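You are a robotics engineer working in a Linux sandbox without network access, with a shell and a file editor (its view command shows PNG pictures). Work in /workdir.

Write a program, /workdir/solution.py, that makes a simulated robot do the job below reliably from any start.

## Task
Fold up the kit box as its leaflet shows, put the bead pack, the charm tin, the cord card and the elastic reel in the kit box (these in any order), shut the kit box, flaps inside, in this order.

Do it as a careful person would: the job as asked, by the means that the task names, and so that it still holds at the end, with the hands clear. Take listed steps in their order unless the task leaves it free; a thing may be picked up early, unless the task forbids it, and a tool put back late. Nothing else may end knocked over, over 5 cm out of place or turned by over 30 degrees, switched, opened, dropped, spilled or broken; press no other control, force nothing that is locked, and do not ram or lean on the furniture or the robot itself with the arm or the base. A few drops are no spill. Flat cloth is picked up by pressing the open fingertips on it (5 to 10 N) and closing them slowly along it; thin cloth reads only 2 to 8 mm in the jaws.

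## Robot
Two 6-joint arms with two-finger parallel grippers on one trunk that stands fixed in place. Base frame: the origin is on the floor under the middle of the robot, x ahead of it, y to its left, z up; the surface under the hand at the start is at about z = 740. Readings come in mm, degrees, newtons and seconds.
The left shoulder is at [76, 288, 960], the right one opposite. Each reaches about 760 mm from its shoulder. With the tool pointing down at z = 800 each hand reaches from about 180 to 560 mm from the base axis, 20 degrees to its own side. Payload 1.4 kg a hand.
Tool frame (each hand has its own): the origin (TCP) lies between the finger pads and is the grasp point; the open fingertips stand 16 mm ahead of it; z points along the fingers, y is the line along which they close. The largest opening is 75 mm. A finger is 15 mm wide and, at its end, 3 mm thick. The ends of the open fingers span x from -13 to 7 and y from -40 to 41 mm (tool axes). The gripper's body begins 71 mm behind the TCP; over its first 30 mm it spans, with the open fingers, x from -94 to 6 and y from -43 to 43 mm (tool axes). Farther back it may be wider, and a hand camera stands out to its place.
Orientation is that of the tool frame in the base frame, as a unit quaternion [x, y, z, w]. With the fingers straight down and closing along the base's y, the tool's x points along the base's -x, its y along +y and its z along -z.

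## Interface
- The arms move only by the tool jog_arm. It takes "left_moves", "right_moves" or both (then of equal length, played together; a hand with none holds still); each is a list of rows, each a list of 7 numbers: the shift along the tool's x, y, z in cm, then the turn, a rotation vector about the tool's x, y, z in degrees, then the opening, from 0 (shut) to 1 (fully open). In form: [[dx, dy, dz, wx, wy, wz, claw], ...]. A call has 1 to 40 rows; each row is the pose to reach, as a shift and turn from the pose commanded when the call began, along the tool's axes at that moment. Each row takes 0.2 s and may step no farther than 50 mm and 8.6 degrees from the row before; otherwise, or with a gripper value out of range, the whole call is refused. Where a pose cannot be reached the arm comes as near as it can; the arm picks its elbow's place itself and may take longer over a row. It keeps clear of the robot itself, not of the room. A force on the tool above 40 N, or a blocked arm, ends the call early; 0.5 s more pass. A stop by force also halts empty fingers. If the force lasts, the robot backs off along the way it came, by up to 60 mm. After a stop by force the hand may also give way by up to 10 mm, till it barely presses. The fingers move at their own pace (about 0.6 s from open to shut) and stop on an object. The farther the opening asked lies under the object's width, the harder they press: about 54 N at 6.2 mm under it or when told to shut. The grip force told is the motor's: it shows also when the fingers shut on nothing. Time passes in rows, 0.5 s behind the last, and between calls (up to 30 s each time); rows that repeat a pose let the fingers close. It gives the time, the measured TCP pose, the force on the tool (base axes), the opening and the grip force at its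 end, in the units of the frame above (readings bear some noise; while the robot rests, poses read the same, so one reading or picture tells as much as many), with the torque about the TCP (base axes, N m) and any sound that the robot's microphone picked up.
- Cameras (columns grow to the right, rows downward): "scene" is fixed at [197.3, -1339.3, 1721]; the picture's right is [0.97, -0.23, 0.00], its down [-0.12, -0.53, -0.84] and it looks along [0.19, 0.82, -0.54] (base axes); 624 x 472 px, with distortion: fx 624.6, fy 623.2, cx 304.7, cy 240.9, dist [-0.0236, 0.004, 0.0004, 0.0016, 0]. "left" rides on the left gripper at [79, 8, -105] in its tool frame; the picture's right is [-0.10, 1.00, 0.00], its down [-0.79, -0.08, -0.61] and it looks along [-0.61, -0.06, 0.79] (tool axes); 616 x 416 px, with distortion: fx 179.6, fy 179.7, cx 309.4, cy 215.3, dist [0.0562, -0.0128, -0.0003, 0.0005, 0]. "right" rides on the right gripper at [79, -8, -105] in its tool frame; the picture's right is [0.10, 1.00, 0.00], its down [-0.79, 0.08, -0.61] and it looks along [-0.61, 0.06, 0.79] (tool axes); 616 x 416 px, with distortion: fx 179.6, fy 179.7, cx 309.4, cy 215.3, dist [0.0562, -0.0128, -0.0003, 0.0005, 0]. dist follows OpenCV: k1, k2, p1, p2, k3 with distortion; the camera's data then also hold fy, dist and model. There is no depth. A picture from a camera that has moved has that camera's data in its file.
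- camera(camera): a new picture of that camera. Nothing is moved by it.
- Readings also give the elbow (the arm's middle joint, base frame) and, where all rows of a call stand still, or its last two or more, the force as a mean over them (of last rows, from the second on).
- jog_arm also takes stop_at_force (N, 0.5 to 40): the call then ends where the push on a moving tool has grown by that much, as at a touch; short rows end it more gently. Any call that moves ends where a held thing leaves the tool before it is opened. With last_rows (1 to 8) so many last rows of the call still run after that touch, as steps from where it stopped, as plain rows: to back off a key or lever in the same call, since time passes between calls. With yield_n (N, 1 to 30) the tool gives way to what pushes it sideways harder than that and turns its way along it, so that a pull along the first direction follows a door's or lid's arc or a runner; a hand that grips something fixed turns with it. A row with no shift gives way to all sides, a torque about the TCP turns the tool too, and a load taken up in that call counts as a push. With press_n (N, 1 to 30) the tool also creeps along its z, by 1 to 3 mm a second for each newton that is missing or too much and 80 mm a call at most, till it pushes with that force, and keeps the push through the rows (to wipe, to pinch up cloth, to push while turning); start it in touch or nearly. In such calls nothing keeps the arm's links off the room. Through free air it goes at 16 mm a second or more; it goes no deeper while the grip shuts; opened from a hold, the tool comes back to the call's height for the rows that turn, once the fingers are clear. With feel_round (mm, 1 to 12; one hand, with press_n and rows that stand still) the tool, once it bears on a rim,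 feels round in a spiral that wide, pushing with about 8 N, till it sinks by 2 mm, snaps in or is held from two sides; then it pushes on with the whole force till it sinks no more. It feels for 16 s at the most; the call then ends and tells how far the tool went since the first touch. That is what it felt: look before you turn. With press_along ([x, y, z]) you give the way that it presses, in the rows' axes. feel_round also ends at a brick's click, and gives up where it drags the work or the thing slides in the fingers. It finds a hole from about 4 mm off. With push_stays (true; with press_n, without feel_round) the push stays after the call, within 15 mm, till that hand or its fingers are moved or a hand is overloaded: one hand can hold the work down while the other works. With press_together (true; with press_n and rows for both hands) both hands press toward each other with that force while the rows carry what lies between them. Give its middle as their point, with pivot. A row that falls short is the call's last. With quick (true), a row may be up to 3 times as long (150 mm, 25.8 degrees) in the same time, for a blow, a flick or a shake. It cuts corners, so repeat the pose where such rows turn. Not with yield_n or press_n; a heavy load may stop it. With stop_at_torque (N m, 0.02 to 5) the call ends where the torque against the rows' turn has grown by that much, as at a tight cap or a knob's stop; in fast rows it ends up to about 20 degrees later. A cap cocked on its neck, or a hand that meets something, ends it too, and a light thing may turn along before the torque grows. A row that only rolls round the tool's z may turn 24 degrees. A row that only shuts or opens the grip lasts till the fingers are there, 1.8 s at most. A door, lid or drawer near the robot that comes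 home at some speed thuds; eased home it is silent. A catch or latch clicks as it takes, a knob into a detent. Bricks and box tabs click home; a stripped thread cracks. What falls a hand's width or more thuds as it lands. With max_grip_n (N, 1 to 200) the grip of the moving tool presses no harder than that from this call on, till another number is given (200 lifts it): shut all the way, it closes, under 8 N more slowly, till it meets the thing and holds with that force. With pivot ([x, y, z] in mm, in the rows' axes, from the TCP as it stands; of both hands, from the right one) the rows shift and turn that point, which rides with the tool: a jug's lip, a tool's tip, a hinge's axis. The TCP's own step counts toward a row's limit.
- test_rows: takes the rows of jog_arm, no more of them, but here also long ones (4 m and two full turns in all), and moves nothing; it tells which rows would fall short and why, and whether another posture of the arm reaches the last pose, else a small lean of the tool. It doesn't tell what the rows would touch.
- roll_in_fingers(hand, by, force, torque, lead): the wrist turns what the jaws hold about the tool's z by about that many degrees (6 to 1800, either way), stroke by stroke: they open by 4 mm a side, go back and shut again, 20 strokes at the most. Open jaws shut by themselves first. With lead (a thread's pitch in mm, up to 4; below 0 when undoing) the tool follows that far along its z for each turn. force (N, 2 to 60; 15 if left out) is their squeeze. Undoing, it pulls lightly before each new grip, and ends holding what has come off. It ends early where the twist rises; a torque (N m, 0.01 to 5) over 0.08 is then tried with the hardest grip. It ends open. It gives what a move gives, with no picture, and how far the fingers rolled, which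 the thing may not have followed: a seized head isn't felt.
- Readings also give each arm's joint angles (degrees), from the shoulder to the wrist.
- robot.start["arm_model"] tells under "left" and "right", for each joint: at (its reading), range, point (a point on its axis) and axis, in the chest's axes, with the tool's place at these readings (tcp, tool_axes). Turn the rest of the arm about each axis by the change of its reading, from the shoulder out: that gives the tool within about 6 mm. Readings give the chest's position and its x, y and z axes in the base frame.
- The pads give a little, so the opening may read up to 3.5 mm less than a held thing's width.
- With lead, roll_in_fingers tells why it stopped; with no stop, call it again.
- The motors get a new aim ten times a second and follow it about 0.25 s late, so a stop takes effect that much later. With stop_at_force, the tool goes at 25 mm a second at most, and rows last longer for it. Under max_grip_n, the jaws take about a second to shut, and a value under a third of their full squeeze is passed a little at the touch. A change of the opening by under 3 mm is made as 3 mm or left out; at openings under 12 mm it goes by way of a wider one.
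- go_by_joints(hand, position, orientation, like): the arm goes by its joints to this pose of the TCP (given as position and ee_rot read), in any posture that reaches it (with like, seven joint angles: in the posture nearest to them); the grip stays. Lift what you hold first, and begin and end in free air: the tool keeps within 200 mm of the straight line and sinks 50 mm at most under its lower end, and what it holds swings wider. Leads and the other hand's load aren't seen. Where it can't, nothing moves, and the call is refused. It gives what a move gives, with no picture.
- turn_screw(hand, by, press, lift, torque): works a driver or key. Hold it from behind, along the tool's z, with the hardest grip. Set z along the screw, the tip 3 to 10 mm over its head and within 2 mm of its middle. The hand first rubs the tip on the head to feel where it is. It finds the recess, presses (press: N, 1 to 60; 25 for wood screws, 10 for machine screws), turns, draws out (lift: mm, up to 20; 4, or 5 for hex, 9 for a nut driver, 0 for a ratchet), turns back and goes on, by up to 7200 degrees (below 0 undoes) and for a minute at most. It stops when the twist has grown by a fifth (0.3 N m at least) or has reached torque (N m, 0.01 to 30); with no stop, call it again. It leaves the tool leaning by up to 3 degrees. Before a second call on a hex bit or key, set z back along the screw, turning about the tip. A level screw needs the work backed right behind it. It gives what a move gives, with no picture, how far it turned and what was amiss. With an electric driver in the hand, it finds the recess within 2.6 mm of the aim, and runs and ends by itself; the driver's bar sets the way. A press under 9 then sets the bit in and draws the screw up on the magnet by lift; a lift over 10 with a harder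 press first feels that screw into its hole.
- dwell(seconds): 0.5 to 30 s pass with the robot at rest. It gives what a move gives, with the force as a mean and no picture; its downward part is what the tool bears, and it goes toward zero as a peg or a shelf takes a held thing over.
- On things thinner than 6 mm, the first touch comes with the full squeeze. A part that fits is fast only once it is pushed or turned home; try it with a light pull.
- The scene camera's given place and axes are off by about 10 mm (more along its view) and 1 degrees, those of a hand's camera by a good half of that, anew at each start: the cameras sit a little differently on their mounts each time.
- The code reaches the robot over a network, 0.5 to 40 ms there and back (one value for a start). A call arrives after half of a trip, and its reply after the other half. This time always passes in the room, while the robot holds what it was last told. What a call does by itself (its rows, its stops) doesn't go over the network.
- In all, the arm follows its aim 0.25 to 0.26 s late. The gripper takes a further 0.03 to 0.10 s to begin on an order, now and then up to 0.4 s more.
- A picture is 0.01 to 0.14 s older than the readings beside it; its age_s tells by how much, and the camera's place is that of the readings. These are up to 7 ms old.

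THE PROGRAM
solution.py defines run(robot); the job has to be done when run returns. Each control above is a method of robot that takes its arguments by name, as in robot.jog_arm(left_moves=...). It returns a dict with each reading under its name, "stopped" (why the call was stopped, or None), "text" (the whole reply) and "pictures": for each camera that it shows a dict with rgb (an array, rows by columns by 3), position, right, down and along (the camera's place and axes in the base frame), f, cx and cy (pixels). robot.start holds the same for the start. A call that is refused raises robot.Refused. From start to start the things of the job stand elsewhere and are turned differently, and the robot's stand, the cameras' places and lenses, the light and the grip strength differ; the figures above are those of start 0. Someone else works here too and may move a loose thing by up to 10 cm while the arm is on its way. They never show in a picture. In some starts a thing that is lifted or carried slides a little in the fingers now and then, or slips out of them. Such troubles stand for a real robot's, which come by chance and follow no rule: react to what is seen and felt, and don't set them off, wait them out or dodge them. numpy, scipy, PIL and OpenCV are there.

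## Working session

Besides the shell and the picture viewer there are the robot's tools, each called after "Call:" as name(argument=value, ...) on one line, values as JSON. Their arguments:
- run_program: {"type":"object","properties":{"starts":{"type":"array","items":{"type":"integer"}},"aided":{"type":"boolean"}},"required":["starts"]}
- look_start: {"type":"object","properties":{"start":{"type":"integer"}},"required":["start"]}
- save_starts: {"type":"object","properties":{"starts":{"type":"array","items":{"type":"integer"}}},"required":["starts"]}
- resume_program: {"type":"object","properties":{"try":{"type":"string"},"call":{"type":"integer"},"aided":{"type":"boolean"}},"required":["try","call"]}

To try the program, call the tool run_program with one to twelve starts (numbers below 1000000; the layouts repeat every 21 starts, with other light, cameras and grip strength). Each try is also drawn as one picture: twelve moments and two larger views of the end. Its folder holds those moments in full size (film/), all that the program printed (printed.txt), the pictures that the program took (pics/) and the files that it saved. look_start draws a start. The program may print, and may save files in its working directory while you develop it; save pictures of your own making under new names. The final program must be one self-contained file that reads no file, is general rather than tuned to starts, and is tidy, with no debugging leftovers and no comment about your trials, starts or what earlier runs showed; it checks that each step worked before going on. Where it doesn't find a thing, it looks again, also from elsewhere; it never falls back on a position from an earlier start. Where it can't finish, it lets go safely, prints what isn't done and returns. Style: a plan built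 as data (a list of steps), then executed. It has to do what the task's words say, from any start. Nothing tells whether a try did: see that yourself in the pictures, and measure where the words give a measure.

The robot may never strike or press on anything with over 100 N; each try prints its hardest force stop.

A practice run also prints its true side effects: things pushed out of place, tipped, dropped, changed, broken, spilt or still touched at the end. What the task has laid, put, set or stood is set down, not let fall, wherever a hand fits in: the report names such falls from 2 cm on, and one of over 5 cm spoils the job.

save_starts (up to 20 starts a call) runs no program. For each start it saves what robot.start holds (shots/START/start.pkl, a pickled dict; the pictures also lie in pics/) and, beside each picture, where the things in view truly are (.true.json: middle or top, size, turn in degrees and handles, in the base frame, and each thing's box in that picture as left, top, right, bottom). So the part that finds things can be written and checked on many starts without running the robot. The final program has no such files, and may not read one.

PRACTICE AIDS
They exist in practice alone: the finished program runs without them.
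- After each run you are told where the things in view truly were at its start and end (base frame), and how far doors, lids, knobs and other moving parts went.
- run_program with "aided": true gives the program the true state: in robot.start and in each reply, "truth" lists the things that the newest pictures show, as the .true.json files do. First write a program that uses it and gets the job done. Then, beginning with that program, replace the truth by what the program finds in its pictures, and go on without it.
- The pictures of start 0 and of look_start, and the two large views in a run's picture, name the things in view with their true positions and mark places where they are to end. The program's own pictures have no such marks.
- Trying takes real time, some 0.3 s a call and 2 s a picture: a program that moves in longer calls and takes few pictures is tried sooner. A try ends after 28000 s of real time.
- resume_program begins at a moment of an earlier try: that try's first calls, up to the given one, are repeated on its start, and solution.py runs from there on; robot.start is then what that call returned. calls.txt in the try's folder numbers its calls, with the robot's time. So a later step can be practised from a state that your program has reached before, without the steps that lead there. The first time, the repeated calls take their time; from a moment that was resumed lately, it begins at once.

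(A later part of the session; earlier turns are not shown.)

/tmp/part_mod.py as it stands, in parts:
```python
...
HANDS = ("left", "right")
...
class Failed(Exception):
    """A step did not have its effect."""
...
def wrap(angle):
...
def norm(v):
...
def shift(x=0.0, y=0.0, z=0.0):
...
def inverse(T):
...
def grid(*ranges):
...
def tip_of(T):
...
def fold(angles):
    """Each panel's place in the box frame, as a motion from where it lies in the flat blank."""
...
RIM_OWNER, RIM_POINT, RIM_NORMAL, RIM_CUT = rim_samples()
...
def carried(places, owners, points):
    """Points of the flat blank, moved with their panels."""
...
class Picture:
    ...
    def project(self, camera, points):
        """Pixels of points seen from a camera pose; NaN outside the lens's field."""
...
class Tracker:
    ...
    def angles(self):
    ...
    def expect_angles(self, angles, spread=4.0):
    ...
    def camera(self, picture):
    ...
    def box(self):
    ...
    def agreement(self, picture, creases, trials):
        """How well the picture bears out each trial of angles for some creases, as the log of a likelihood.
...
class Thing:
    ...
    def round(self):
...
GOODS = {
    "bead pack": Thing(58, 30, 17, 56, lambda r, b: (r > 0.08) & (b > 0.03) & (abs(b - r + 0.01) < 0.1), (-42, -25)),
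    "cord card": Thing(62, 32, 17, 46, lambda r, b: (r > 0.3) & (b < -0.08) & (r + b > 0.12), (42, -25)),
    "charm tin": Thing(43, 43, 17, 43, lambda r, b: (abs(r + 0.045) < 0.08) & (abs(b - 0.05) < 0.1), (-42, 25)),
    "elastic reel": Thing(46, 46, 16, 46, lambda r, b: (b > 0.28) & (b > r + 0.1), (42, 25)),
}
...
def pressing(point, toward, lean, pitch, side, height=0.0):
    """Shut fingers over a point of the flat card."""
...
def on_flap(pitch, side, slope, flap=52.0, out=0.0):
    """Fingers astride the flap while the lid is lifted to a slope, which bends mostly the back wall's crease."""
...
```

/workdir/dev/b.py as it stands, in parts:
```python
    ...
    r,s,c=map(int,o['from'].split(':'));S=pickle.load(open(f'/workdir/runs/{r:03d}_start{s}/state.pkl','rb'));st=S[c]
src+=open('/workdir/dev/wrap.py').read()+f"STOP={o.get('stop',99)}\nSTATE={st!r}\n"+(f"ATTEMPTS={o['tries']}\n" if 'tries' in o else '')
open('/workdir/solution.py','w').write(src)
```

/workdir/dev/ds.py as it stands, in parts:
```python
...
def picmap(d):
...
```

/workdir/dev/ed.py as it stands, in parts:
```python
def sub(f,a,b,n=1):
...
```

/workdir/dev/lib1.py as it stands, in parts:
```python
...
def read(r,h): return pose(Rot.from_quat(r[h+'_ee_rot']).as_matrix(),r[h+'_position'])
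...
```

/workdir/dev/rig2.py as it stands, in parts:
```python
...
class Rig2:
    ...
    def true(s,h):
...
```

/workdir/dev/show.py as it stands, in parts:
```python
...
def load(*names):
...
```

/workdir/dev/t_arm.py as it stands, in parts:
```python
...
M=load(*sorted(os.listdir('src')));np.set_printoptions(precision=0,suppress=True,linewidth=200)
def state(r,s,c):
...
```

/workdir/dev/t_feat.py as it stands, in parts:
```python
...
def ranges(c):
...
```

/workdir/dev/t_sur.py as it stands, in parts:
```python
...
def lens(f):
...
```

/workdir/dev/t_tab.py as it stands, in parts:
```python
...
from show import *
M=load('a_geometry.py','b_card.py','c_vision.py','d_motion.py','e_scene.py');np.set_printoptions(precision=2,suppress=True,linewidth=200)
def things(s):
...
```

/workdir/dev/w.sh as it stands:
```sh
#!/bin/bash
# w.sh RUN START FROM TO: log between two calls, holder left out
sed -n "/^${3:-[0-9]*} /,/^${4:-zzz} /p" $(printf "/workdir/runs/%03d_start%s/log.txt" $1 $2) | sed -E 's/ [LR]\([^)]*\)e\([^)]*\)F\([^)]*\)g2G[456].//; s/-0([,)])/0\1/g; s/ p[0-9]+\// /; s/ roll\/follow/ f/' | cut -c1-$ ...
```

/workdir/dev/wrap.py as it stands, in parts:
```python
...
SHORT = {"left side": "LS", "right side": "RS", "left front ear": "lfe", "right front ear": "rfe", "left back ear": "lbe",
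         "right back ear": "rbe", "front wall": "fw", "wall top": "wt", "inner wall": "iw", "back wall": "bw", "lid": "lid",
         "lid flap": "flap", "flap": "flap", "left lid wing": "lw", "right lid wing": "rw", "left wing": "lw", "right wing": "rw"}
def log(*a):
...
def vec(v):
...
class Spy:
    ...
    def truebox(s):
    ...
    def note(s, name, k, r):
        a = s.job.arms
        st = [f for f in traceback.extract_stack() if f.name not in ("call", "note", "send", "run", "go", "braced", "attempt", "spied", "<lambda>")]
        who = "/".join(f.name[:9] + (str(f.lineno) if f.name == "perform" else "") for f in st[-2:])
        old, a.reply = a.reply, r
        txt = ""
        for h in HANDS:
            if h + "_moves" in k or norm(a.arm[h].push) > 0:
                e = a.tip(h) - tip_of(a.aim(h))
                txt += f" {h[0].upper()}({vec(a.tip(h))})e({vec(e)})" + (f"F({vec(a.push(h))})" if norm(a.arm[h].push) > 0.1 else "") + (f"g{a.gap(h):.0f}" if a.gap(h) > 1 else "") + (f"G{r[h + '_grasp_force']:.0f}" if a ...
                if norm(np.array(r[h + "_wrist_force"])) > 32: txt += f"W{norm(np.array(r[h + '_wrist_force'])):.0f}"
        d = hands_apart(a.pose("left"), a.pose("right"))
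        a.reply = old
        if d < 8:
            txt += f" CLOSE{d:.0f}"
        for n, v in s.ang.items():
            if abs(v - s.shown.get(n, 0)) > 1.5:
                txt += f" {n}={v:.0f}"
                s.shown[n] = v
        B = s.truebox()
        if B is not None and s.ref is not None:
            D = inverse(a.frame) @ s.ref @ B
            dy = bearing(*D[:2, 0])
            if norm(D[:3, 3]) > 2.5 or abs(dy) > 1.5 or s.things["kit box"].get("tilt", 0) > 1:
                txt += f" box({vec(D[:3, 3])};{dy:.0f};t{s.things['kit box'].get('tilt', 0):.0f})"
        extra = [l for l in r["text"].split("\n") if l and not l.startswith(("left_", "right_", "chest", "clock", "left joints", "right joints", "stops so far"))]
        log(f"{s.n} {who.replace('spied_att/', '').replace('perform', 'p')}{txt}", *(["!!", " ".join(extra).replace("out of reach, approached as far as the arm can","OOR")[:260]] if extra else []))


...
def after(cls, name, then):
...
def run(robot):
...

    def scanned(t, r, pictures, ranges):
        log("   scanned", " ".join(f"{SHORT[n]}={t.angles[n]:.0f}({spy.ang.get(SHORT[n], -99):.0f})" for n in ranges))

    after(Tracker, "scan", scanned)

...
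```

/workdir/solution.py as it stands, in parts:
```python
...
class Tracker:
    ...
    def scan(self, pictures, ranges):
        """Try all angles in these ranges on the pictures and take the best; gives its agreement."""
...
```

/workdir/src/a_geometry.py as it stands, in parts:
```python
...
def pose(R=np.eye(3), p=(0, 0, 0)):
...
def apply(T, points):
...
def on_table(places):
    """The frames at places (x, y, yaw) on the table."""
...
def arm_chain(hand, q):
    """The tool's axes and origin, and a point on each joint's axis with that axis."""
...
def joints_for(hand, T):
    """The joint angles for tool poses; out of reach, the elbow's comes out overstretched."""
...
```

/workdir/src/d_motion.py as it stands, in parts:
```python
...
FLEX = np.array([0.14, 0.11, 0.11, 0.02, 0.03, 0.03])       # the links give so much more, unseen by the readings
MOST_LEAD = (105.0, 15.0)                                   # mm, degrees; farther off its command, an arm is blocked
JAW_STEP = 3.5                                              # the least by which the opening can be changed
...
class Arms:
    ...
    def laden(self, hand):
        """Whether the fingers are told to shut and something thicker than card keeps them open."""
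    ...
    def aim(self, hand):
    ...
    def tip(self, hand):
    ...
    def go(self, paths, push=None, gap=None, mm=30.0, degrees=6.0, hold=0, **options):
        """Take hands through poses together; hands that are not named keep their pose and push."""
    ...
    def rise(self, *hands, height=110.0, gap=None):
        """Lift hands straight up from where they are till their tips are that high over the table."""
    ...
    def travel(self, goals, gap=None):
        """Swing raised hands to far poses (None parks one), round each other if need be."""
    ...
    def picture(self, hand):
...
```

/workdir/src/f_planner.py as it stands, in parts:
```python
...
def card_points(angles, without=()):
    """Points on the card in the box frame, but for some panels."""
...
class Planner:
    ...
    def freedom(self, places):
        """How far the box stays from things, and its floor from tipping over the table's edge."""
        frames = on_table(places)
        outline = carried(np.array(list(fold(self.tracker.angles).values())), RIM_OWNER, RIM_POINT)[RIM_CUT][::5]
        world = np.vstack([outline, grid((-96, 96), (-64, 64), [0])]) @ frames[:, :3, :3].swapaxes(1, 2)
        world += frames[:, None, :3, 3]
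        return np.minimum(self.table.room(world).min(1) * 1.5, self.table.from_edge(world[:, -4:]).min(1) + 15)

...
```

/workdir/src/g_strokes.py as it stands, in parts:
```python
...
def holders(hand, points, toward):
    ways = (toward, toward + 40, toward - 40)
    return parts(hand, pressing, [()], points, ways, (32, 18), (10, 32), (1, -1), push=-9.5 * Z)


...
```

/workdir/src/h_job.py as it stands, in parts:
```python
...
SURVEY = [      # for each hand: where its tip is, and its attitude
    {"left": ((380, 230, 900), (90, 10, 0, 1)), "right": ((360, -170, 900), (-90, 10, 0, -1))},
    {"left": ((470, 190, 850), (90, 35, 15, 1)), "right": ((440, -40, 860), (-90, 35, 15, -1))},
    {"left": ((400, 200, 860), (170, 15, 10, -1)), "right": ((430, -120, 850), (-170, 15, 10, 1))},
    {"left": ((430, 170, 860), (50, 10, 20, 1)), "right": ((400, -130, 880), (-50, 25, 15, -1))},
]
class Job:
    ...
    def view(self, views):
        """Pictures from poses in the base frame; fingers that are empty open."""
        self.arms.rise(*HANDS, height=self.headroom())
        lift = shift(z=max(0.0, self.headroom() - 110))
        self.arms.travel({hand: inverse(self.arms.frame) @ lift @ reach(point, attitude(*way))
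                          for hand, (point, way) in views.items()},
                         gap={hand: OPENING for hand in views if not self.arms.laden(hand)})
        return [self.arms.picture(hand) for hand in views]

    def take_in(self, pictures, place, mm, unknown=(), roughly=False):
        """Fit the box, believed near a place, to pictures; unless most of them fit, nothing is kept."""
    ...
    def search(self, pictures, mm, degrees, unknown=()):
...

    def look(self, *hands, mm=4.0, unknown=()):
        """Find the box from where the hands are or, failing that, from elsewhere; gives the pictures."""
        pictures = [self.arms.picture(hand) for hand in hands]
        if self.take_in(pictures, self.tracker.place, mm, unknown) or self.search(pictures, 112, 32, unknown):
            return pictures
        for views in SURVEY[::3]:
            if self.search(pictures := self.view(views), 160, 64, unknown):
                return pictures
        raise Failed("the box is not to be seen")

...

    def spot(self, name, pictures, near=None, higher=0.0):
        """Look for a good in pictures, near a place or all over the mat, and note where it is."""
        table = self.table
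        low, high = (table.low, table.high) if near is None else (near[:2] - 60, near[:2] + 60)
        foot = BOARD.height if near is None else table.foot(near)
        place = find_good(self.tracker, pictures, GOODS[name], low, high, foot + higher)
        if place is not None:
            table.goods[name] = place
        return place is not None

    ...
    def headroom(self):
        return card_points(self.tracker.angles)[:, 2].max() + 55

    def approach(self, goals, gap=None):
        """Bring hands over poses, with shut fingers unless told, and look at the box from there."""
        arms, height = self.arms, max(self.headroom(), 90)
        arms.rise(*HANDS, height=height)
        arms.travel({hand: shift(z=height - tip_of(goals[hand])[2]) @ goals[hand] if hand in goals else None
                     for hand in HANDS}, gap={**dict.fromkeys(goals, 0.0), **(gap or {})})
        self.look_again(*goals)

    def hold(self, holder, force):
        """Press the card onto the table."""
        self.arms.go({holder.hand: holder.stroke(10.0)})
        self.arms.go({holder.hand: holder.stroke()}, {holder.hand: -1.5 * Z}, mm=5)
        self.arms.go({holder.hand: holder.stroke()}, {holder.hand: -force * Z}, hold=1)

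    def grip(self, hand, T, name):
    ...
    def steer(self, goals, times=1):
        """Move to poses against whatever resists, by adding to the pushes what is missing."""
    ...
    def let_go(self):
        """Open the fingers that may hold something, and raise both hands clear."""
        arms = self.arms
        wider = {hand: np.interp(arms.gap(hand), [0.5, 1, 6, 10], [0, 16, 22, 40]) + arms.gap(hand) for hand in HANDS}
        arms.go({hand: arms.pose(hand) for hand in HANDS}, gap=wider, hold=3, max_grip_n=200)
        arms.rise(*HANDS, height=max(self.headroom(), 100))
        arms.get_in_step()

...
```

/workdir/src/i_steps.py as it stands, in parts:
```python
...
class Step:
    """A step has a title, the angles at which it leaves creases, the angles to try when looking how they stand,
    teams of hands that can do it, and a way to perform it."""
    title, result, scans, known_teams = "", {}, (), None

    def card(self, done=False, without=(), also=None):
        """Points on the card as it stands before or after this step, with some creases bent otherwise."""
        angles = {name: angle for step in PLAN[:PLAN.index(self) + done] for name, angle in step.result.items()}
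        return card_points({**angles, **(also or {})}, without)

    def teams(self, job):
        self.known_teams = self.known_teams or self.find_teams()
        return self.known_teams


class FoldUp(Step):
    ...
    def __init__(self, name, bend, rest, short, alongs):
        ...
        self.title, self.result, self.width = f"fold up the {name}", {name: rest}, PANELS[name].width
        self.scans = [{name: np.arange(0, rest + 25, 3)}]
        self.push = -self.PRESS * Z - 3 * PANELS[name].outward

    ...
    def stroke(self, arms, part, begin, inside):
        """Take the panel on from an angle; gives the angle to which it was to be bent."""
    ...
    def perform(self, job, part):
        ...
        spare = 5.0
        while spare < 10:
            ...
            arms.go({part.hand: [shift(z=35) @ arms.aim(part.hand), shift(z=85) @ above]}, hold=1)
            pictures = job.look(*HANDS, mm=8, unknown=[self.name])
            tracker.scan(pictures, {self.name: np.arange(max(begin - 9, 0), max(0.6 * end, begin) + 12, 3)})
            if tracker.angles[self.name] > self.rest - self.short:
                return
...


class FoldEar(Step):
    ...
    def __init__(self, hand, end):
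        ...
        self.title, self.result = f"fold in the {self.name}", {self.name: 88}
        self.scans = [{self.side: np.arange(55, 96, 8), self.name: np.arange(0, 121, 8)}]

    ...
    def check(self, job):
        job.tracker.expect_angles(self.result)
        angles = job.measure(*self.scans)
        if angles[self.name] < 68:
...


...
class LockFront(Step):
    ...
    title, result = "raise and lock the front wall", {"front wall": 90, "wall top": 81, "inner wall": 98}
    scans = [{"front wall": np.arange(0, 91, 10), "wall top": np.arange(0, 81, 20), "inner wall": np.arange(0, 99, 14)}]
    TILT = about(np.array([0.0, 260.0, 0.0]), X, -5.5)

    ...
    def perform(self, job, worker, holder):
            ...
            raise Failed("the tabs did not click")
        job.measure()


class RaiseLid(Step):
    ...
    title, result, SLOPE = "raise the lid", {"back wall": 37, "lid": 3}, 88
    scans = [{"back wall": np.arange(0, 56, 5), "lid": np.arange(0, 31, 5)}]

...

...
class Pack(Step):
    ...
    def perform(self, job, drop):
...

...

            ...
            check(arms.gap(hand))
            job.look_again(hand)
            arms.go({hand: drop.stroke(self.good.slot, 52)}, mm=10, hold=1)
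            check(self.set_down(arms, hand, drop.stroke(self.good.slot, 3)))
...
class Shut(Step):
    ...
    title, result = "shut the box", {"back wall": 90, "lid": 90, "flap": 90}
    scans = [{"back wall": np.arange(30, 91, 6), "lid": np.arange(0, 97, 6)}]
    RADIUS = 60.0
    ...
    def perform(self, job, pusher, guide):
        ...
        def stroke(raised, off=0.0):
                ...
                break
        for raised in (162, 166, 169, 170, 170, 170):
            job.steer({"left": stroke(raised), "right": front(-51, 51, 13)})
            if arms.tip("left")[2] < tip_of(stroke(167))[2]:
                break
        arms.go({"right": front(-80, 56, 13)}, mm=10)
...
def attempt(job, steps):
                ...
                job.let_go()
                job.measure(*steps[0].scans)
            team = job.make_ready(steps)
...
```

View /workdir/v/map.png

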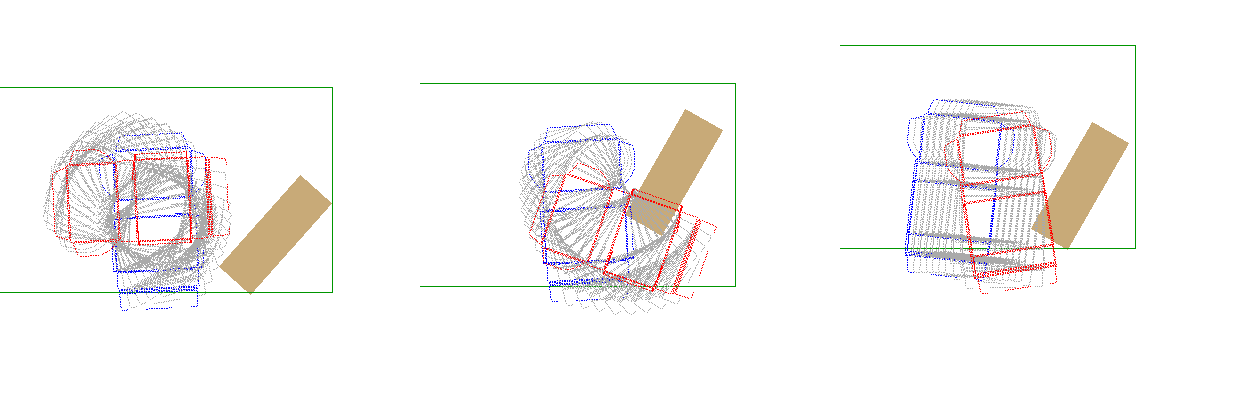

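```bash
cd /workdir
cat > /tmp/e.py <<'E'
import sys;sys.path.insert(0,'dev')
from ed import *
sub('f_planner.py','''        outline = carried(np.array(list(fold(self.tracker.angles).values())), RIM_OWNER, RIM_POINT)[RIM_CUT][::5]
''','''        outline = card_points(self.tracker.angles)[:len(RIM_POINT):5]
''')
sub('d_motion.py','MOST_LEAD = (105.0, 15.0) ','MOST_LEAD = (105.0, 13.3) ')
sub('g_strokes.py','push=-9.5 * Z)','push=-8.5 * Z)')
s=open('src/h_job.py').read()
a=s.index("    def look(self");b=s.index("    def spot(self")
s=s[:a]+'''    def look(self, *hands, mm=4.0, unknown=(), settles=lambda pictures: True):
        """Find the box from where the hands are.  If that does not settle it, look from elsewhere and come back."""
        arms, found = self.arms, False
        poses = {hand: arms.frame @ arms.aim(hand) for hand in HANDS}
        gaps = {hand: arm.gap for hand, arm in arms.arm.items()}
        for views in [None, *SURVEY]:
            pictures = self.view(views) if views else [arms.picture(hand) for hand in hands]
            if self.take_in(pictures, self.tracker.place, mm, unknown) or self.search(pictures, 128, 48, unknown):
                found = True
                if settles(pictures):
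                    break
        if not found:
            raise Failed("the box is not to be seen")
        if views:
            poses = {hand: inverse(arms.frame) @ T for hand, T in poses.items()}
            arms.travel({hand: self.clear_above(T) for hand, T in poses.items()}, gap=gaps)

    def look_again(self, *hands):
        """Make sure that the box has stayed under the hands."""
        place = self.tracker.place
        self.look(*hands)
        if norm((self.tracker.place - place) * (1, 1, 3)) > 30:
            raise Failed("the box is not where it was")

    def measure(self, ranges, mm=4.0):
        """Look how some creases stand, given the angles to try for each, till one choice clearly fits best."""
        trials = grid(*ranges.values())
        scores = np.zeros(len(trials))

        def settles(pictures):
            scores[:] += sum(self.tracker.agreement(picture, ranges, trials) for picture in pictures)
            best = trials[scores.argmax()]
            self.tracker.expect_angles(dict(zip(ranges, best)), 3.0)
            return (scores[abs(trials - best).max(1) > 11] < scores.max() - 1.5).all()

        self.look(*HANDS, mm=mm, unknown=ranges, settles=settles)
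        return self.tracker.angles

    def review(self, ranges):
        """Raise the hands and see how things stand."""
        self.arms.rise(*HANDS, height=self.headroom())
        return self.measure(ranges) if ranges else self.look(*HANDS)

'''+s[b:]
open('src/h_job.py','w').write(s)
sub('h_job.py','''    def approach(self, goals, gap=None):
        """Bring hands over poses, with shut fingers unless told, and look at the box from there."""
        arms, height = self.arms, max(self.headroom(), 90)
        arms.rise(*HANDS, height=height)
        arms.travel({hand: shift(z=height - tip_of(goals[hand])[2]) @ goals[hand] if hand in goals else None
                     for hand in HANDS}, gap={**dict.fromkeys(goals, 0.0), **(gap or {})})
''','''    def clear_above(self, T):
        """A pose, raised till it clears the box."""
        return shift(z=max(self.headroom() - tip_of(T)[2], 0.0)) @ T

    def approach(self, goals, gap=None):
        """Bring hands over poses, with shut fingers unless told, and look at the box from there."""
        self.arms.rise(*HANDS, height=self.headroom())
        self.arms.travel({hand: self.clear_above(goals[hand]) if hand in goals else None for hand in HANDS},
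                         gap={**dict.fromkeys(goals, 0.0), **(gap or {})})
''')
sub('h_job.py','''        return card_points(self.tracker.angles)[:, 2].max() + 55
''','''        return max(card_points(self.tracker.angles)[:, 2].max() + 55, 95.0)
''')
sub('h_job.py','''        self.arms.go({holder.hand: holder.stroke()}, {holder.hand: -force * Z}, hold=1)
''','''        for share in (0.6, 1.0):
            self.arms.go({holder.hand: holder.stroke()}, {holder.hand: -share * force * Z}, hold=1)
''')
s=open('src/h_job.py').read().replace("height=max(self.headroom(), 100)","height=self.headroom()");open('src/h_job.py','w').write(s)
s=open('src/i_steps.py').read()
for a,b in [
('title, result, scans, known_teams = "", {}, (), None','title, result, ranges, known_teams = "", {}, {}, None'),
('self.scans = [{name: np.arange(0, rest + 25, 3)}]','self.ranges = {name: np.arange(0, rest + 25, 3)}'),
('''            pictures = job.look(*HANDS, mm=8, unknown=[self.name])
            tracker.scan(pictures, {self.name: np.arange(max(begin - 9, 0), max(0.6 * end, begin) + 12, 3)})
''','''            job.measure({self.name: np.arange(max(begin - 9, 0), max(0.6 * end, begin) + 12, 3)}, mm=8)
'''),
('self.scans = [{self.side: np.arange(55, 96, 8), self.name: np.arange(0, 121, 8)}]','self.ranges = {self.side: np.arange(58, 97, 4), self.name: np.arange(-8, 121, 6)}'),
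('''    scans = [{"front wall": np.arange(0, 91, 10), "wall top": np.arange(0, 81, 20), "inner wall": np.arange(0, 99, 14)}]''','''    ranges = {"front wall": np.arange(0, 91, 6), "wall top": (0, 28, 54, 80), "inner wall": np.arange(0, 99, 14)}'''),
('''        job.measure()
''','''        job.review({})
'''),
('scans = [{"back wall": np.arange(0, 56, 5), "lid": np.arange(0, 31, 5)}]','ranges = {"back wall": np.arange(0, 57, 4), "lid": np.arange(-4, 33, 4)}'),
('scans = [{"back wall": np.arange(30, 91, 6), "lid": np.arange(0, 97, 6)}]','ranges = {"back wall": np.arange(26, 95, 4), "lid": np.arange(0, 101, 4)}'),
('job.measure(*self.scans)','job.review(self.ranges)'),('job.measure(*steps[0].scans)','job.review(steps[0].ranges)'),
('''        for raised in (162, 166, 169, 170, 170, 170):
            job.steer({"left": stroke(raised), "right": front(-51, 51, 13)})
            if arms.tip("left")[2] < tip_of(stroke(167))[2]:
''','''        height = max(arms.tip("left")[2], tip_of(stroke(158))[2])
        for raised in (162, 166, 169, 170, 170, 170):
            job.steer({"left": stroke(raised), "right": front(-51, 51, 13)})
            if arms.tip("left")[2] < height - 7:
'''),
('''            job.look_again(hand)
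''','''            job.look_again(hand)
'''),
]:
    assert a in s,a;s=s.replace(a,b)
open('src/i_steps.py','w').write(s)
w=open('dev/wrap.py').read()
w=w.replace('''    def scanned(t, r, pictures, ranges):
        log("   scanned", " ".join(f"{SHORT[n]}={t.angles[n]:.0f}({spy.ang.get(SHORT[n], -99):.0f})" for n in ranges))

    after(Tracker, "scan", scanned)''','''    def scanned(job, r, ranges, **k):
        log("   scanned", " ".join(f"{SHORT[n]}={r[n]:.0f}({spy.ang.get(SHORT[n], -99):.0f})" for n in ranges))

    after(Job, "measure", scanned)''')
w=w.replace('''        B = s.truebox()
        if B is not None and s.ref is not None:
            D = inverse(a.frame)''','''        for n in ("kit board", *GOODS):
            if n in s.things:
                c = np.array(s.things[n]["centre"][:2]); was = s.shown.setdefault(n, c)
                if norm(c - was) > 4 and (n == "kit board" or not any(a.laden(h) for h in HANDS)):
                    txt += f" MOVED {n[-5:]}({vec(c - was)})"; s.shown[n] = c
        B = s.truebox()
        if B is not None and s.ref is not None:
            D = inverse(a.frame)''')
open('dev/wrap.py','w').write(w)
E
python3 /tmp/e.py; cat dev/t_plan.py; python3 - <<'E'
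import json;print([(t['name'],list(t)) for t in json.load(open('/workdir/shots/3/pics/000_scene.true.json'))][:3])
E
```

```text
import sys,pickle,time,glob,os;sys.path.insert(0,'dev')
from show import *
M=load(*sorted(os.listdir('src')));np.set_printoptions(precision=0,suppress=True,linewidth=200)
D=pickle.load(open('dev/tabs.pkl','rb'))
def mkjob(s):
    j=M.Job.__new__(M.Job);j.tracker=M.Tracker.__new__(M.Tracker);j.tracker.__dict__=pickle.loads(pickle.dumps(D[s][0]));j.table=M.Table.__new__(M.Table);j.table.__dict__=pickle.loads(pickle.dumps(D[s][1]));j.planner=M.Planner(j.tracker,j.table);return j
short=lambda st:''.join(w[0] for w in st.title.split()[1:] if w not in('the','up','in','box','and')) or 'shut'
def sim(s,verbose=False):
    j=mkjob(s);t0=time.time();out=[]
    for i,st in enumerate(M.PLAN):
        for _ in range(6):
            team,m=j.planner.choose(st.teams(j))
            if m>=M.ENOUGH: break
            grips=M.side_grips() if j.tracker.angles['left side']>55 else M.flat_grips()
            path=j.planner.route(grips,(k.teams(j) for k in M.PLAN[i:]))
            if len(path)<2: break
            g,path=j.planner.leg(grips,path);j.tracker.expect_place(path[-1]);out.append('>%d,%d,%d'%tuple(path[-1]))
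        out.append(f'{short(st)}{m:.0f}' if m>=M.ENOUGH else f'**{short(st)}{m:.0f}**')
        if verbose: print(st.title,[(p.hand[0],p.stroke.args) for p in team])
        j.tracker.expect_angles(st.result)
        if isinstance(st,M.Pack): del j.table.goods[st.name]
    print(s,' '.join(out),'%.0fs'%(time.time()-t0),flush=True)
if __name__=='__main__':
    if len(sys.argv)<2:
        j=mkjob(19)
        for st in M.PLAN: t0=time.time();T=st.teams(j);print(st.title,len(T),[len({t[k] for t in T}) for k in range(len(T[0]))] if T else '','%.1f'%(time.time()-t0))
        print(len(M.flat_grips()),[M.tip_of(M.tool_at(h,M.PARK)) for h in M.HANDS])
    for s in sys.argv[1:]: sim(int(s.rstrip('v')),'v' in s)Traceback (most recent call last):
  File "<stdin>", line 1, in <module>
TypeError: string indices must be integers, not 'str'
```

```bash
cd /workdir && python3 -c "
import json;d=json.load(open('shots/3/pics/000_scene.true.json'));d=d.get('things',d) if isinstance(d,dict) else d
print([t['name'] for t in d if 'kit' in t['name'] or 'board' in t['name']][:6])"; (OMP_NUM_THREADS=1 python3 dev/t_plan.py 0 1 2 3 4 5 6 7 8 9 > /tmp/p1.txt 2>&1 & sleep 1; OMP_NUM_THREADS=1 python3 dev/t_plan.py 10 11 12 13 14 15 16 17 18 19 > /tmp/p2.txt 2>&1; wait); cat /tmp/p1.txt /tmp/p2.txt | sed -E 's/ [a-z]+[0-9]+//g' | cut -c1-220
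```

```text
['kit box', 'kit box inside', 'kit box left side', 'kit box left back ear', 'kit box left front ear', 'kit box left lid wing']
0 >383,66,-89 >473,126,0 >503,36,75 >368,156,-6 33s
1 >373,74,-94 >373,74,-86 >478,59,-4 >508,14,78 >343,149,-4 34s
2 >337,76,-83 >382,76,-90 >397,181,14 >427,226,-23 >382,406,-120 >397,166,-8 34s
3 >360,163,-53 >405,148,-76 >480,118,-1 >495,58,73 >360,163,-8 33s
4 >437,133,-46 >392,73,-76 >411,118,6 >426,133,13 >516,-1,73 >381,43,-16 49s
5 >350,128,-61 >395,143,-76 >380,263,21 >395,323,-23 >365,428,-113 >365,188,-8 37s
6 >386,245,-118 >401,125,-80 >371,155,-20 >581,110,39 >596,110,76 >386,125,-5 35s
7 >527,261,-125 >467,216,-65 >422,171,-88 >527,141,-103 >557,156,9 >617,96,46 >572,141,76 >482,171,1 **l3** >467,156,1 47s
8 >394,99,-79 >394,133,2 >394,163,17 >529,28,77 >424,58,-19 38s
9 >434,13,-84 >434,16,-9 >434,61,12 >539,-13,72 >419,16,-2 38s
10 >441,120,-127 >489,60,-7 >429,150,-45 >489,45,52 >534,0,74 >414,0,-7 32s
11 >427,134,-53 >397,89,-83 >400,164,13 >400,179,21 >445,254,-16 >355,434,-106 >370,164,-8 60s
12 >461,161,-78 >416,251,-108 >401,131,-78 >446,176,11 >431,266,-25 >431,326,-153 >416,131,-25 43s
13 >404,37,-65 >434,82,-133 >404,82,-13 >494,22,76 >359,97,-20 31s
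14 >431,44,-32 >401,44,-77 >416,63,-2 >416,93,12 >521,-11,72 >416,63,-9 **l2** 54s
15 >408,110,-57 >438,110,-132 >423,110,-5 >543,20,77 >363,50,-12 38s
16 >390,184,-80 >360,274,-125 >405,169,-73 >390,169,-80 >375,274,16 >495,169,46 >480,169,76 >405,214,9 **l2** 51s
17 >366,245,-123 >396,140,-78 >392,159,11 >377,174,19 >422,264,-33 >377,399,-108 >362,234,-3 51s
18 >389,49,-85 >494,79,4 >494,4,71 >374,79,-3 **l3** 29s
19 >406,42,-85 >406,102,4 >406,132,19 >436,207,-18 >481,27,71 >361,147,-3 44s
```

```bash
cd /workdir && bash dev/w.sh 72 6 484 530 250 | grep -v "get_in_st" | cut -c1-260 | head -40; echo; bash dev/w.sh 72 12 438 456 150| grep -v "get_in_st"
```

```text
484 set_down R(40,-25,10)e(-2,-2,-2)g61G11
485 set_down R(38,-27,6)e(-4,-3,2)F(0,0,-2)g61G11
486 set_down R(35,-29,3)e(-3,-3,-4)g70
487 set_down/rise R(32,-29,97)e(-2,0,-3)g70
== 13 put the charm tin in the box @487 712s real 2027s
   team@487 [('r', [270, 21])] margin 11
488 take/rise R(32,-29,100)e(0,1,0)g70
489 take/travel L(-10,155,147)e(-2,1,-4)g75 R(125,-217,90)e(0,0,-5)g75
   spot charm tin 560,-107,0 true 560,-105,-119
   FAILED it has been moved
491 let_go L(-10,156,144)e(-1,1,-2)g75 R(127,-217,92)e(2,0,3)g75
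492 let_go/rise L(-13,157,201)e(-2,1,1)g75 R(125,-220,198)e(-2,-3,-2)g75
495 measure/rise R(124,-221,199)e(-1,-1,-1)g75
   look@497 ok n2 fit39,97 place(378,147,3) off(0,-1,0;0.0)
   team@497 [('r', [270, 21])] margin 11
498 take/travel L(-9,153,148)e(-2,0,-3)g75 R(167,-262,88)e(-2,1,-6)g75
   spot charm tin 558,-109,0 true 560,-105,-119
500 take R(168,-263,50)e(1,2,-2)g75
   spot charm tin 559,-109,0 true 560,-105,-119
502 take R(168,-263,29)e(0,2,-1)g67
503 take R(163,-265,4)e(-5,-1,4)F(0,0,-2)g67
   spot charm tin 562,-110,0 true 560,-105,-119
504 take R(167,-268,4)e(-4,-2,-3)g67
505 take R(169,-267,3)e(-2,-2,-3)g42G11
506 p1955 R(170,-268,64)e(-1,-2,-4)g42G12
507 travel R(-43,27,66)e(-1,2,-1)g42G17
   look@508 ok n1 fit69,102 place(376,148,3) off(3,-1,0;0.1)
509 p1960 R(-44,23,53)e(-2,-2,-2)g42G18
510 set_down R(-43,26,58)e(-1,1,46)g42G18 !! right hand OOR: row 1 (row 1: the arm would meet the other arm; short by 9.0 mm and 0.0 degrees)
   FAILED a pose was out of reach
512 rise R(-41,24,197)e(3,1,-3)g42G17
513 travel R(172,-266,71)e(-2,0,-3)g42G17
514 set_down R(171,-267,14)e(-3,-1,-1)g42G17
515 set_down R(169,-267,10)e(-5,-1,2)F(0,0,-2)g42G17
516 set_down R(164,-270,7)e(-5,-2,-3)g51
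517 set_down/rise R(160,-271,99)e(-4,-2,-1)g51
518 let_go L(-8,151,147)e(0,-1,0)g75 R(157,-272,97)e(-3,-1,-2)g75
519 let_go/rise L(-9,151,197)e(-1,-1,-3)g75 R(157,-274,205)e(0,-1,5)g75
522 measure/rise L(-11,152,200)e(-2,1,0)g75
   look@524 ok n2 fit0,0 place(378,147,3) off(-2,1,0;-0.0)

438 set_down R(-44,25,10)e(-2,0,-3)g42G12
439 set_down R(-45,26,8)e(-3,1,4)F(0,0,-2)g42G11
440 set_down R(-46,25,6)e(-1,-1,-2)g51
441 set_down/rise R(-48,20,97)e(-2,-5,-3)g51
== 14 put the elastic reel in the box @441 668s real 1767s
   team@441 [('r', [270, 38])] margin 10
442 take/rise R(-48,20,104)e(0,0,4)g51
443 take/travel L(-72,178,148)e(-2,0,-1)g40 R(123,-335,92)e(-4,-2,-2)g75
   spot elastic reel 531,-226,0 true 529,-221,-134
445 take R(130,-336,50)e(-2,1,-1)g75
   spot elastic reel None true 529,-221,-134
   spot elastic reel None true 529,-221,-134
   FAILED it is gone
447 let_go L(-72,178,148)e(0,0,0)g75 R(128,-335,48)e(-2,0,-2)g75
448 let_go/rise L(-72,177,189)e(0,0,-1)g75 R(126,-336,185)e(-2,-1,-5)g75
451 measure/rise R(125,-335,188)e(-1,1,-2)g75
   look@453 ok n2 fit55,69 place(416,119,-3) off(2,1,0;-0.2)
454 view/rise L(-70,177,190)e(-1,-1,0)g75 R(125,-334,188)e(0,0,-2)g75
455 view/travel L(-42,109,239)e(-1,0,-1)g75 R(-41,-291,240)e(0,0,0)g75
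   spot elastic reel 526,-220,0 true 529,-221,-134
   team@457 [('r', [270, 38])] margin 10
458 take/travel L(-67,178,148)e(0,0,-1)g75 R(128,-331,94)e(0,-1,0)g75
   spot elastic reel 532,-227,0 true 529,-221,-134
460 take R(131,-337,50)e(-3,0,-2)g75
   spot elastic reel None true 529,-221,-134
   spot elastic reel None true 529,-221,-134
   FAILED it is gone
462 let_go L(-68,179,147)e(0,0,0)g75 R(130,-337,49)e(-1,0,-1)g75
463 let_go/rise L(-68,179,189)e(0,1,-1)g75 R(128,-338,191)e(-2,0,1)g75
466 measure/rise L(-69,180,190)e(-1,1,0)g75
   look@468 ok n2 fit53,67 place(416,119,-3) off(0,0,0;0.0)
469 view/travel L(-42,109,240)e(-1,1,0)g75 R(-42,-293,240)e(-1,-2,0)g75
   spot elastic reel 526,-220,0 true 529,-221,-134
   team@471 [('r', [270, 38])] margin 10
472 take/travel L(-67,177,149)e(1,0,0)g75 R(128,-331,94)e(0,0,-1)g75
   spot elastic reel 532,-227,0 true 529,-221,-134
474 take R(134,-338,51)e(0,-1,-1)g75
   spot elastic reel None true 529,-221,-134
   spot elastic reel None true 529,-221,-134
   FAILED it is gone
476 let_go L(-67,177,149)e(0,0,0)g75 R(132,-340,50)e(-2,-1,-1)g75
477 let_go/rise L(-67,177,190)e(0,0,0)g75 R(133,-339,192)e(1,0,2)g75
   look@481 ok n2 fit58,67 place(416,118,-3) off(0,1,0;0.1)
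482 view/travel L(-42,110,239)e(0,1,-1)g75 R(-37,-292,241)e(3,-1,1)g75
   spot elastic reel 526,-220,0 true 528,-222,-134
   team@484 [('r', [270, 38])] margin 10
485 take/travel L(-68,179,149)e(0,1,0)g75 R(131,-330,95)e(3,0,0)g75
   spot elastic reel 532,-226,0 true 528,-222,-134
487 take R(134,-335,51)e(0,0,0)g75
   spot elastic reel None true 528,-222,-134
   spot elastic reel None true 528,-222,-134
   FAILED it is gone
   FAILED 4 tries did not do it
489 <module>/let_go L(-68,180,149)e(0,1,0)g75 R(134,-335,51)e(-1,0,-1)g75
490 let_go/rise L(-69,181,190)e(-1,1,0)g75 R(132,-335,187)e(-2,0,-3)g75
== end @492 720s real 1923s {'rfe': 89.5, 'RS': 89.8, 'iw': 98.3, 'wt': 80.6, 'fw': 89.4, 'rbe': 88.6, 'bw': 37.1, 'lfe': 89.9, 'rw': 99.0, 'LS': 88.5
```

```bash
cd /workdir && cat > /tmp/a.py <<'E'
import sys;sys.path.insert(0,'dev')
from ds import *
P=picmap('runs/072_start12');j=state(72,12,441);t=j.tracker;I=[]
for c in (444,446):
    p=picture(t,P[c],75);g=M.GOODS['elastic reel'];m=g.colour(p.red,p.blue);im=p.lens['rgb'][...,::-1].copy();im[m&(np.indices(m.shape).sum(0)%4==0)]=(0,255,255);I.append(im)
    px=p.project(t.camera(p),np.array([531,-226,762.]));print(px);x,y=px.astype(int)
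    np.set_printoptions(precision=2);print([ (p.rgb[y+dy,x+dx].round(),round(float(p.red[y+dy,x+dx]),2),round(float(p.blue[y+dy,x+dx]),2)) for dx,dy in ((0,-20),(20,15),(-20,-10))])
cv2.imwrite('v/a.png',np.hstack(I))
E
python3 /tmp/a.py; bash dev/w.sh 72 8 352 368 190 | grep -v get_in
```

```text
[308. 116.]
[(array([106.,  84., 148.], dtype=float32), 0.23, 0.55), (array([152., 146., 147.], dtype=float32), 0.04, 0.02), (array([107.,  82., 152.], dtype=float32), 0.25, 0.59)]
[313.8  162.09]
[(array([51., 37., 78.], dtype=float32), 0.27, 0.63), (array([156., 152., 137.], dtype=float32), 0.03, -0.1), (array([105.,  85., 148.], dtype=float32), 0.2, 0.53)]
```

View /workdir/v/a.png

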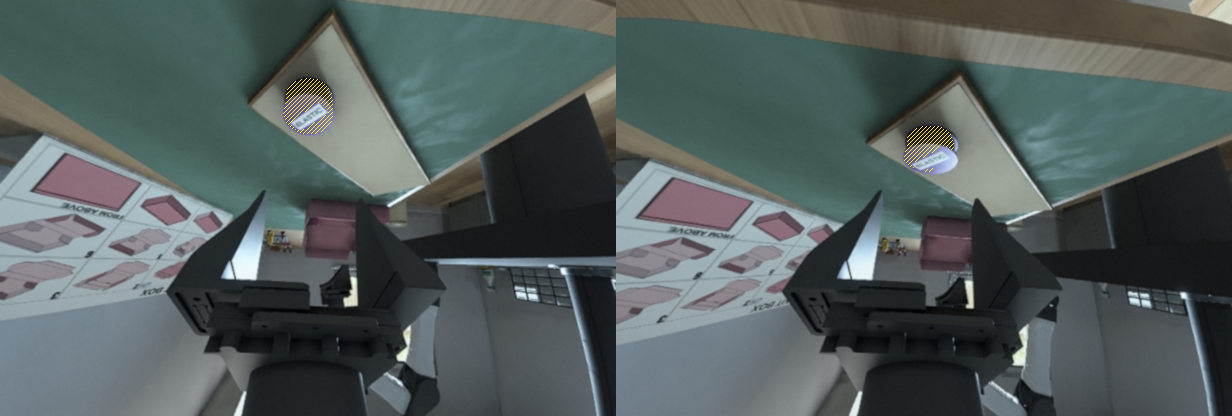

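```bash
cd /workdir && for s in 8 10 14; do sed -n '/^== 10/,/^== 11/p' runs/072_start$s/log.txt | grep -E "team|leant|look" | sed -E 's/ p[0-9]+\// /' | cut -c1-250; done; sed -n '/^== 10/,/^== 11/p' runs/072_start8/log.txt | grep -E "follow|grip" | cut -c1-130;  sed -n '/^BALLS/,/^def steps/p;/^def hands_apart/,+8p;/^def body/,+12p' src/a_geometry.py | head -40
```

```text
   look@342 ok n1 fit162,175 place(492,86,73) off(3,0,0;0.0)
   look@349 ok n1 fit157,175 place(369,147,5) off(2,-2,0;-0.0)
   team@349 [('l', [12, 1]), ('r', [[0, 15], 235, 32, 15, -1])] margin 7
   look@352 ok n2 fit179,249 place(371,148,5) off(-2,-1,0;-0.4)
364 follow L(1,75,172)e(1,6,-1)F(0,-1,1)g2G53 R(-3,18,6)e(-3,3,4)F(0,1,-10) bw=79 lid=7 flap=45 box(4,5,-1;-0;t0) !! the right forearm leant on something, up to 12 N
365 wait L(1,75,172)e(1,6,-1)F(0,-1,1)g2G53 R(-2,18,6)e(-2,3,4)F(0,1,-10) box(4,5,-1;-0;t0) !! the right forearm leant on something, up to 11 N
366 p1850 L(3,181,126)e(3,1,2)g2G53 R(-3,19,6)e(-3,4,5)F(0,0,-10) bw=43 lid=2 flap=56 box(5,6,-1;-0;t0) !! the right forearm leant on something, up to 9 N
   look@371 ok n2 fit96,147 place(371,146,5) off(-1,1,-1;0.9)
   look@466 ok n1 fit167,179 place(548,69,64) off(1,1,0;-0.3)
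   look@473 ok n1 fit150,167 place(427,72,3) off(0,-2,0;0.4)
   team@473 [('l', [25, 1]), ('r', [[0, 0], 235, 32, 32, -1])] margin 7
   look@476 ok n2 fit115,172 place(426,71,3) off(2,0,0;0.2)
488 follow L(0,74,173)e(0,5,1)F(0,-2,1)g2G56 R(1,2,7)e(1,2,5)F(0,1,-10) bw=78 lid=8 box(3,3,-1;-0;t0) !! the right forearm leant on something, up to 9 N
489 wait L(0,74,173)e(0,4,1)F(0,-2,1)g2G58 R(1,2,7)e(1,2,5)F(0,1,-10) box(3,3,-1;-0;t0) !! the right forearm leant on something, up to 7 N
490 p1850 L(1,180,125)e(1,0,0)g2G57 R(1,1,7)e(1,1,5)F(0,0,-10) bw=42 lid=2 flap=59 box(3,3,-1;-0;t0) !! the right forearm leant on something, up to 5 N
   look@495 ok n2 fit72,112 place(425,70,3) off(-1,-1,-1;-0.5)
   look@344 ok n1 fit163,196 place(483,-15,66) off(1,1,0;-0.5)
   look@351 ok n1 fit149,203 place(406,14,-24) off(-1,1,0;-1.2)
   team@351 [('l', [12, 1]), ('r', [[0, 15], 235, 32, 15, -1])] margin 5
   look@354 ok n2 fit149,205 place(405,18,-25) off(3,-3,0;1.1)
366 follow L(-1,83,173)e(-1,13,0)F(0,-1,0)g2G59 R(-4,16,3)e(-4,1,1)F(0,0,-10) bw=72 lid=13 flap=45 box(1,4,-1;-0;t0) !! the right forearm leant on something, up to 11 N
367 follow L(0,82,173)e(0,12,-0)F(0,-4,1)g2G59 R(-3,17,3)e(-3,2,2)F(0,2,-10) box(1,4,-1;-0;t0) !! the right forearm leant on something, up to 13 N
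368 wait L(0,82,173)e(0,12,0)F(0,-4,1)g2G60 R(-3,17,3)e(-3,2,2)F(0,2,-10) box(1,4,-1;-0;t0) !! the right forearm leant on something, up to 10 N
369 p1850 L(0,182,124)e(0,1,-0)g2G59 R(-4,16,3)e(-4,1,1)F(0,0,-10) bw=36 lid=9 flap=55 box(1,4,-1;-0;t0) !! the right forearm leant on something, up to 10 N
   look@374 ok n2 fit105,165 place(404,16,-25) off(-2,-1,-1;0.3)
344 pinch/grip L(-96,11,15)e(1,1,-4)g2G53
358 p1847/grip L(-3,232,12)e(-3,-2,-3)g2G52 R(-4,15,6)e(-4,0,5)F(0,0,-10)
359 p1848/follow L(-1,224,55)e(-1,-2,2)F(0,0,2)g2G53 R(-4,15,6)e(-4,0,5)F(0,0,-10) bw=10 lid=7 flap=53
360 p1848/follow L(0,205,93)e(0,-1,-1)F(0,0,1)g2G53 R(-4,15,6)e(-4,0,5)F(0,0,-10) bw=21 lid=12
361 p1848/follow L(0,176,127)e(0,-2,1)F(0,-1,1)g2G53 R(-5,16,6)e(-5,1,5)F(0,0,-10) bw=36 box(1,3,-1;-0;t0)
362 p1848/follow L(0,140,152)e(0,0,-1)F(0,0,1)g2G52 R(-3,16,6)e(-3,1,5)F(0,0,-10) bw=51 flap=51 box(2,4,-1;-0;t0)
363 p1848/follow L(-1,100,167)e(-1,0,-2)F(0,-1,1)g2G53 R(-3,16,6)e(-3,1,5)F(0,0,-10) bw=67 flap=47 box(2,4,-1;-0;t0)
364 p1848/follow L(1,75,172)e(1,6,-1)F(0,-1,1)g2G53 R(-3,18,6)e(-3,3,4)F(0,1,-10) bw=79 lid=7 flap=45 box(4,5,-1;-0;t0) !! the rig
BALLS = {hand: hand_balls(hand) for hand in HANDS}


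def hands_apart(left, right):
def hands_apart(left, right):
    """The gap between the two hands at these tool poses."""
    """The gap between the two hands at these tool poses."""
    a, b = apply(left, BALLS["left"][:, :3]), apply(right, BALLS["right"][:, :3])
    a, b = apply(left, BALLS["left"][:, :3]), apply(right, BALLS["right"][:, :3])
    return (norm(a[:, None] - b) - BALLS["left"][:, 3, None] - BALLS["right"][:, 3]).min()
    return (norm(a[:, None] - b) - BALLS["left"][:, 3, None] - BALLS["right"][:, 3]).min()




def attitude(toward, lean, pitch=0.0, side=1):
def attitude(toward, lean, pitch=0.0, side=1):
    """A downward tool whose jaws close along the bearing `toward` and which leans that way.
    """A downward tool whose jaws close along the bearing `toward` and which leans that way.


    The camera sits to the left of that bearing (side 1) or to its right (-1),
    and the hand also pitches toward the camera.
    """
    upright = np.column_stack([side * Y, side * X, -Z])
    return turn(Z, toward) @ turn(Y, lean) @ upright @ turn(Y, -pitch)


def facing(camera, pitch=0.0):
    """A downward tool with its camera toward a bearing."""
    return attitude(camera - 90, 0.0, pitch)


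def reach(point, R, across=0.0):
    """The tool pose that brings the fingers' point, or one beside it along the jaws, to a point."""
    return pose(R, np.asarray(point, float) - R @ (APEX + across * Y))


def tip_of(T):
    return apply(T, APEX)
```

```bash
cd /workdir && cat > /tmp/a.py <<'E'
import sys,re,glob;sys.path.insert(0,'dev')
from t_arm import *
def seg(a,b,n=12): return np.linspace(a,b,n)
def chain(h,q):
    R,o,c,_=M.arm_chain(h,q);T=M.pose(R,o)
    return dict(upper=seg(c[1],c[2]),fore=seg(c[2],c[3]),wlink=seg(c[3],c[4],4),neck=seg(c[4],M.apply(T,(0,0,-110)),4),body=M.apply(T,np.array([(-44,0,-95),(-80,0,-95.),(0,0,-95)])),cam=M.apply(T,np.array([(80,0,-116.)]))),c
for s,c,l,r,sl in ((8,349,(12,1),((0,15),235,32,15,-1),86),(10,473,(25,1),((0,0),235,32,32,-1),86),(14,351,(12,1),((0,15),235,32,15,-1),85),(12,369,None,None,86),(7,519,None,None,86),(6,412,None,None,86)):
    if l is None:
        m=re.findall(r'team@(\d+) (.*) margin',open(f'runs/072_start{s}/log.txt').read().split('== 10 ')[1])[0];c=int(m[0]);t=eval(m[1]);l,r=t[0][1],t[1][1]
    j=state(72,s,c);F=M.on_table(j.tracker.place)
    A,ca=chain('left',M.joints_for('left',F@M.on_flap(*l,sl)));B,cb=chain('right',M.joints_for('right',F@M.pressing(*r)))
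    D=sorted((M.norm(a[:,None]-b).min(),x,y) for x,a in A.items() for y,b in B.items())
    print(s,j.tracker.place,[(int(d),x,y) for d,x,y in D[:4]],ca[2:5].round().astype(int).tolist(),cb[2:5].round().astype(int).tolist())
E
python3 /tmp/a.py; sed -n '/^def hand_balls/,/^BALLS/p' src/a_geometry.py; grep -h "leant" runs/0[67]*/log.txt | sed -E 's/.*!! //; s/[0-9]+ N//' | sort | uniq -c
```

```text
8 [369. 147.   5.] [(117, 'cam', 'fore'), (117, 'cam', 'wlink'), (127, 'neck', 'wlink'), (129, 'body', 'wlink')] [[183, 229, 1194], [396, 106, 1138], [384, 113, 1065]] [[187, -116, 1128], [296, 41, 964], [319, 74, 902]]
10 [427.  72.   3.] [(105, 'cam', 'wlink'), (108, 'cam', 'fore'), (117, 'cam', 'neck'), (127, 'neck', 'wlink')] [[203, 188, 1169], [401, 35, 1138], [398, 37, 1064]] [[195, -141, 1145], [303, -15, 955], [332, 18, 895]]
14 [406.  14. -24.] [(124, 'cam', 'fore'), (124, 'cam', 'wlink'), (127, 'neck', 'wlink'), (127, 'neck', 'fore')] [[218, 154, 1138], [404, -16, 1141], [405, -17, 1067]] [[192, -164, 1162], [304, -50, 967], [328, -26, 902]]
12 [416. 127.  -4.] [(101, 'cam', 'fore'), (101, 'cam', 'wlink'), (123, 'cam', 'neck'), (138, 'neck', 'fore')] [[213, 212, 1172], [431, 88, 1139], [425, 91, 1065]] [[187, -108, 1120], [294, 55, 960], [314, 85, 895]]
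7 [446. 141. -10.] [(97, 'cam', 'fore'), (97, 'cam', 'wlink'), (123, 'cam', 'neck'), (132, 'neck', 'fore')] [[225, 218, 1167], [449, 107, 1139], [452, 105, 1065]] [[201, -94, 1091], [323, 84, 962], [341, 111, 895]]
6 [377. 146.   3.] [(102, 'cam', 'fore'), (102, 'cam', 'wlink'), (123, 'cam', 'neck'), (139, 'neck', 'wlink')] [[187, 228, 1192], [401, 106, 1138], [390, 112, 1065]] [[170, -104, 1127], [262, 59, 959], [281, 92, 895]]
def hand_balls(hand):
    """Spheres (x, y, z, radius) in the tool frame that cover a gripper and its camera."""
    body = [(x, y, -86, 22) for x in (-76, -44, -12) for y in (-25, 25)]
    neck = [(-44, 0, z, 33) for z in (-120, -145)] + [(-44, 0, -166, 40)]
    camera = [(80, -8 * SIGN[hand], -116, 24), (45, 0, -125, 10), (15, 0, -125, 10)]
    fingers = [(-20, 0, -50, 22), (-50, 0, -58, 20), (-8, 0, -18, 14)]
    return np.array(body + neck + camera + fingers, float)


BALLS = {hand: hand_balls(hand) for hand in HANDS}
      1 left hand OOR: row 1 (row 1: the arm would meet the other arm; short by 10.0 mm and 0.0 degrees) the left forearm leant on something, up to 
      1 left hand OOR: row 2 (row 2: the arm would meet the other arm; short by 11.0 mm and 0.0 degrees) the left forearm leant on something, up to 
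      1 left hand OOR: row 2 (row 2: the arm would meet the other arm; short by 7.0 mm and 0.0 degrees) the left forearm leant on something, up to 
      1 left hand OOR: row 3 (row 3: the arm would meet the other arm; short by 12.0 mm and 0.0 degrees) the left forearm leant on something, up to 
      2 the left forearm leant on something, up to 
     16 the right forearm leant on something, up to 
```

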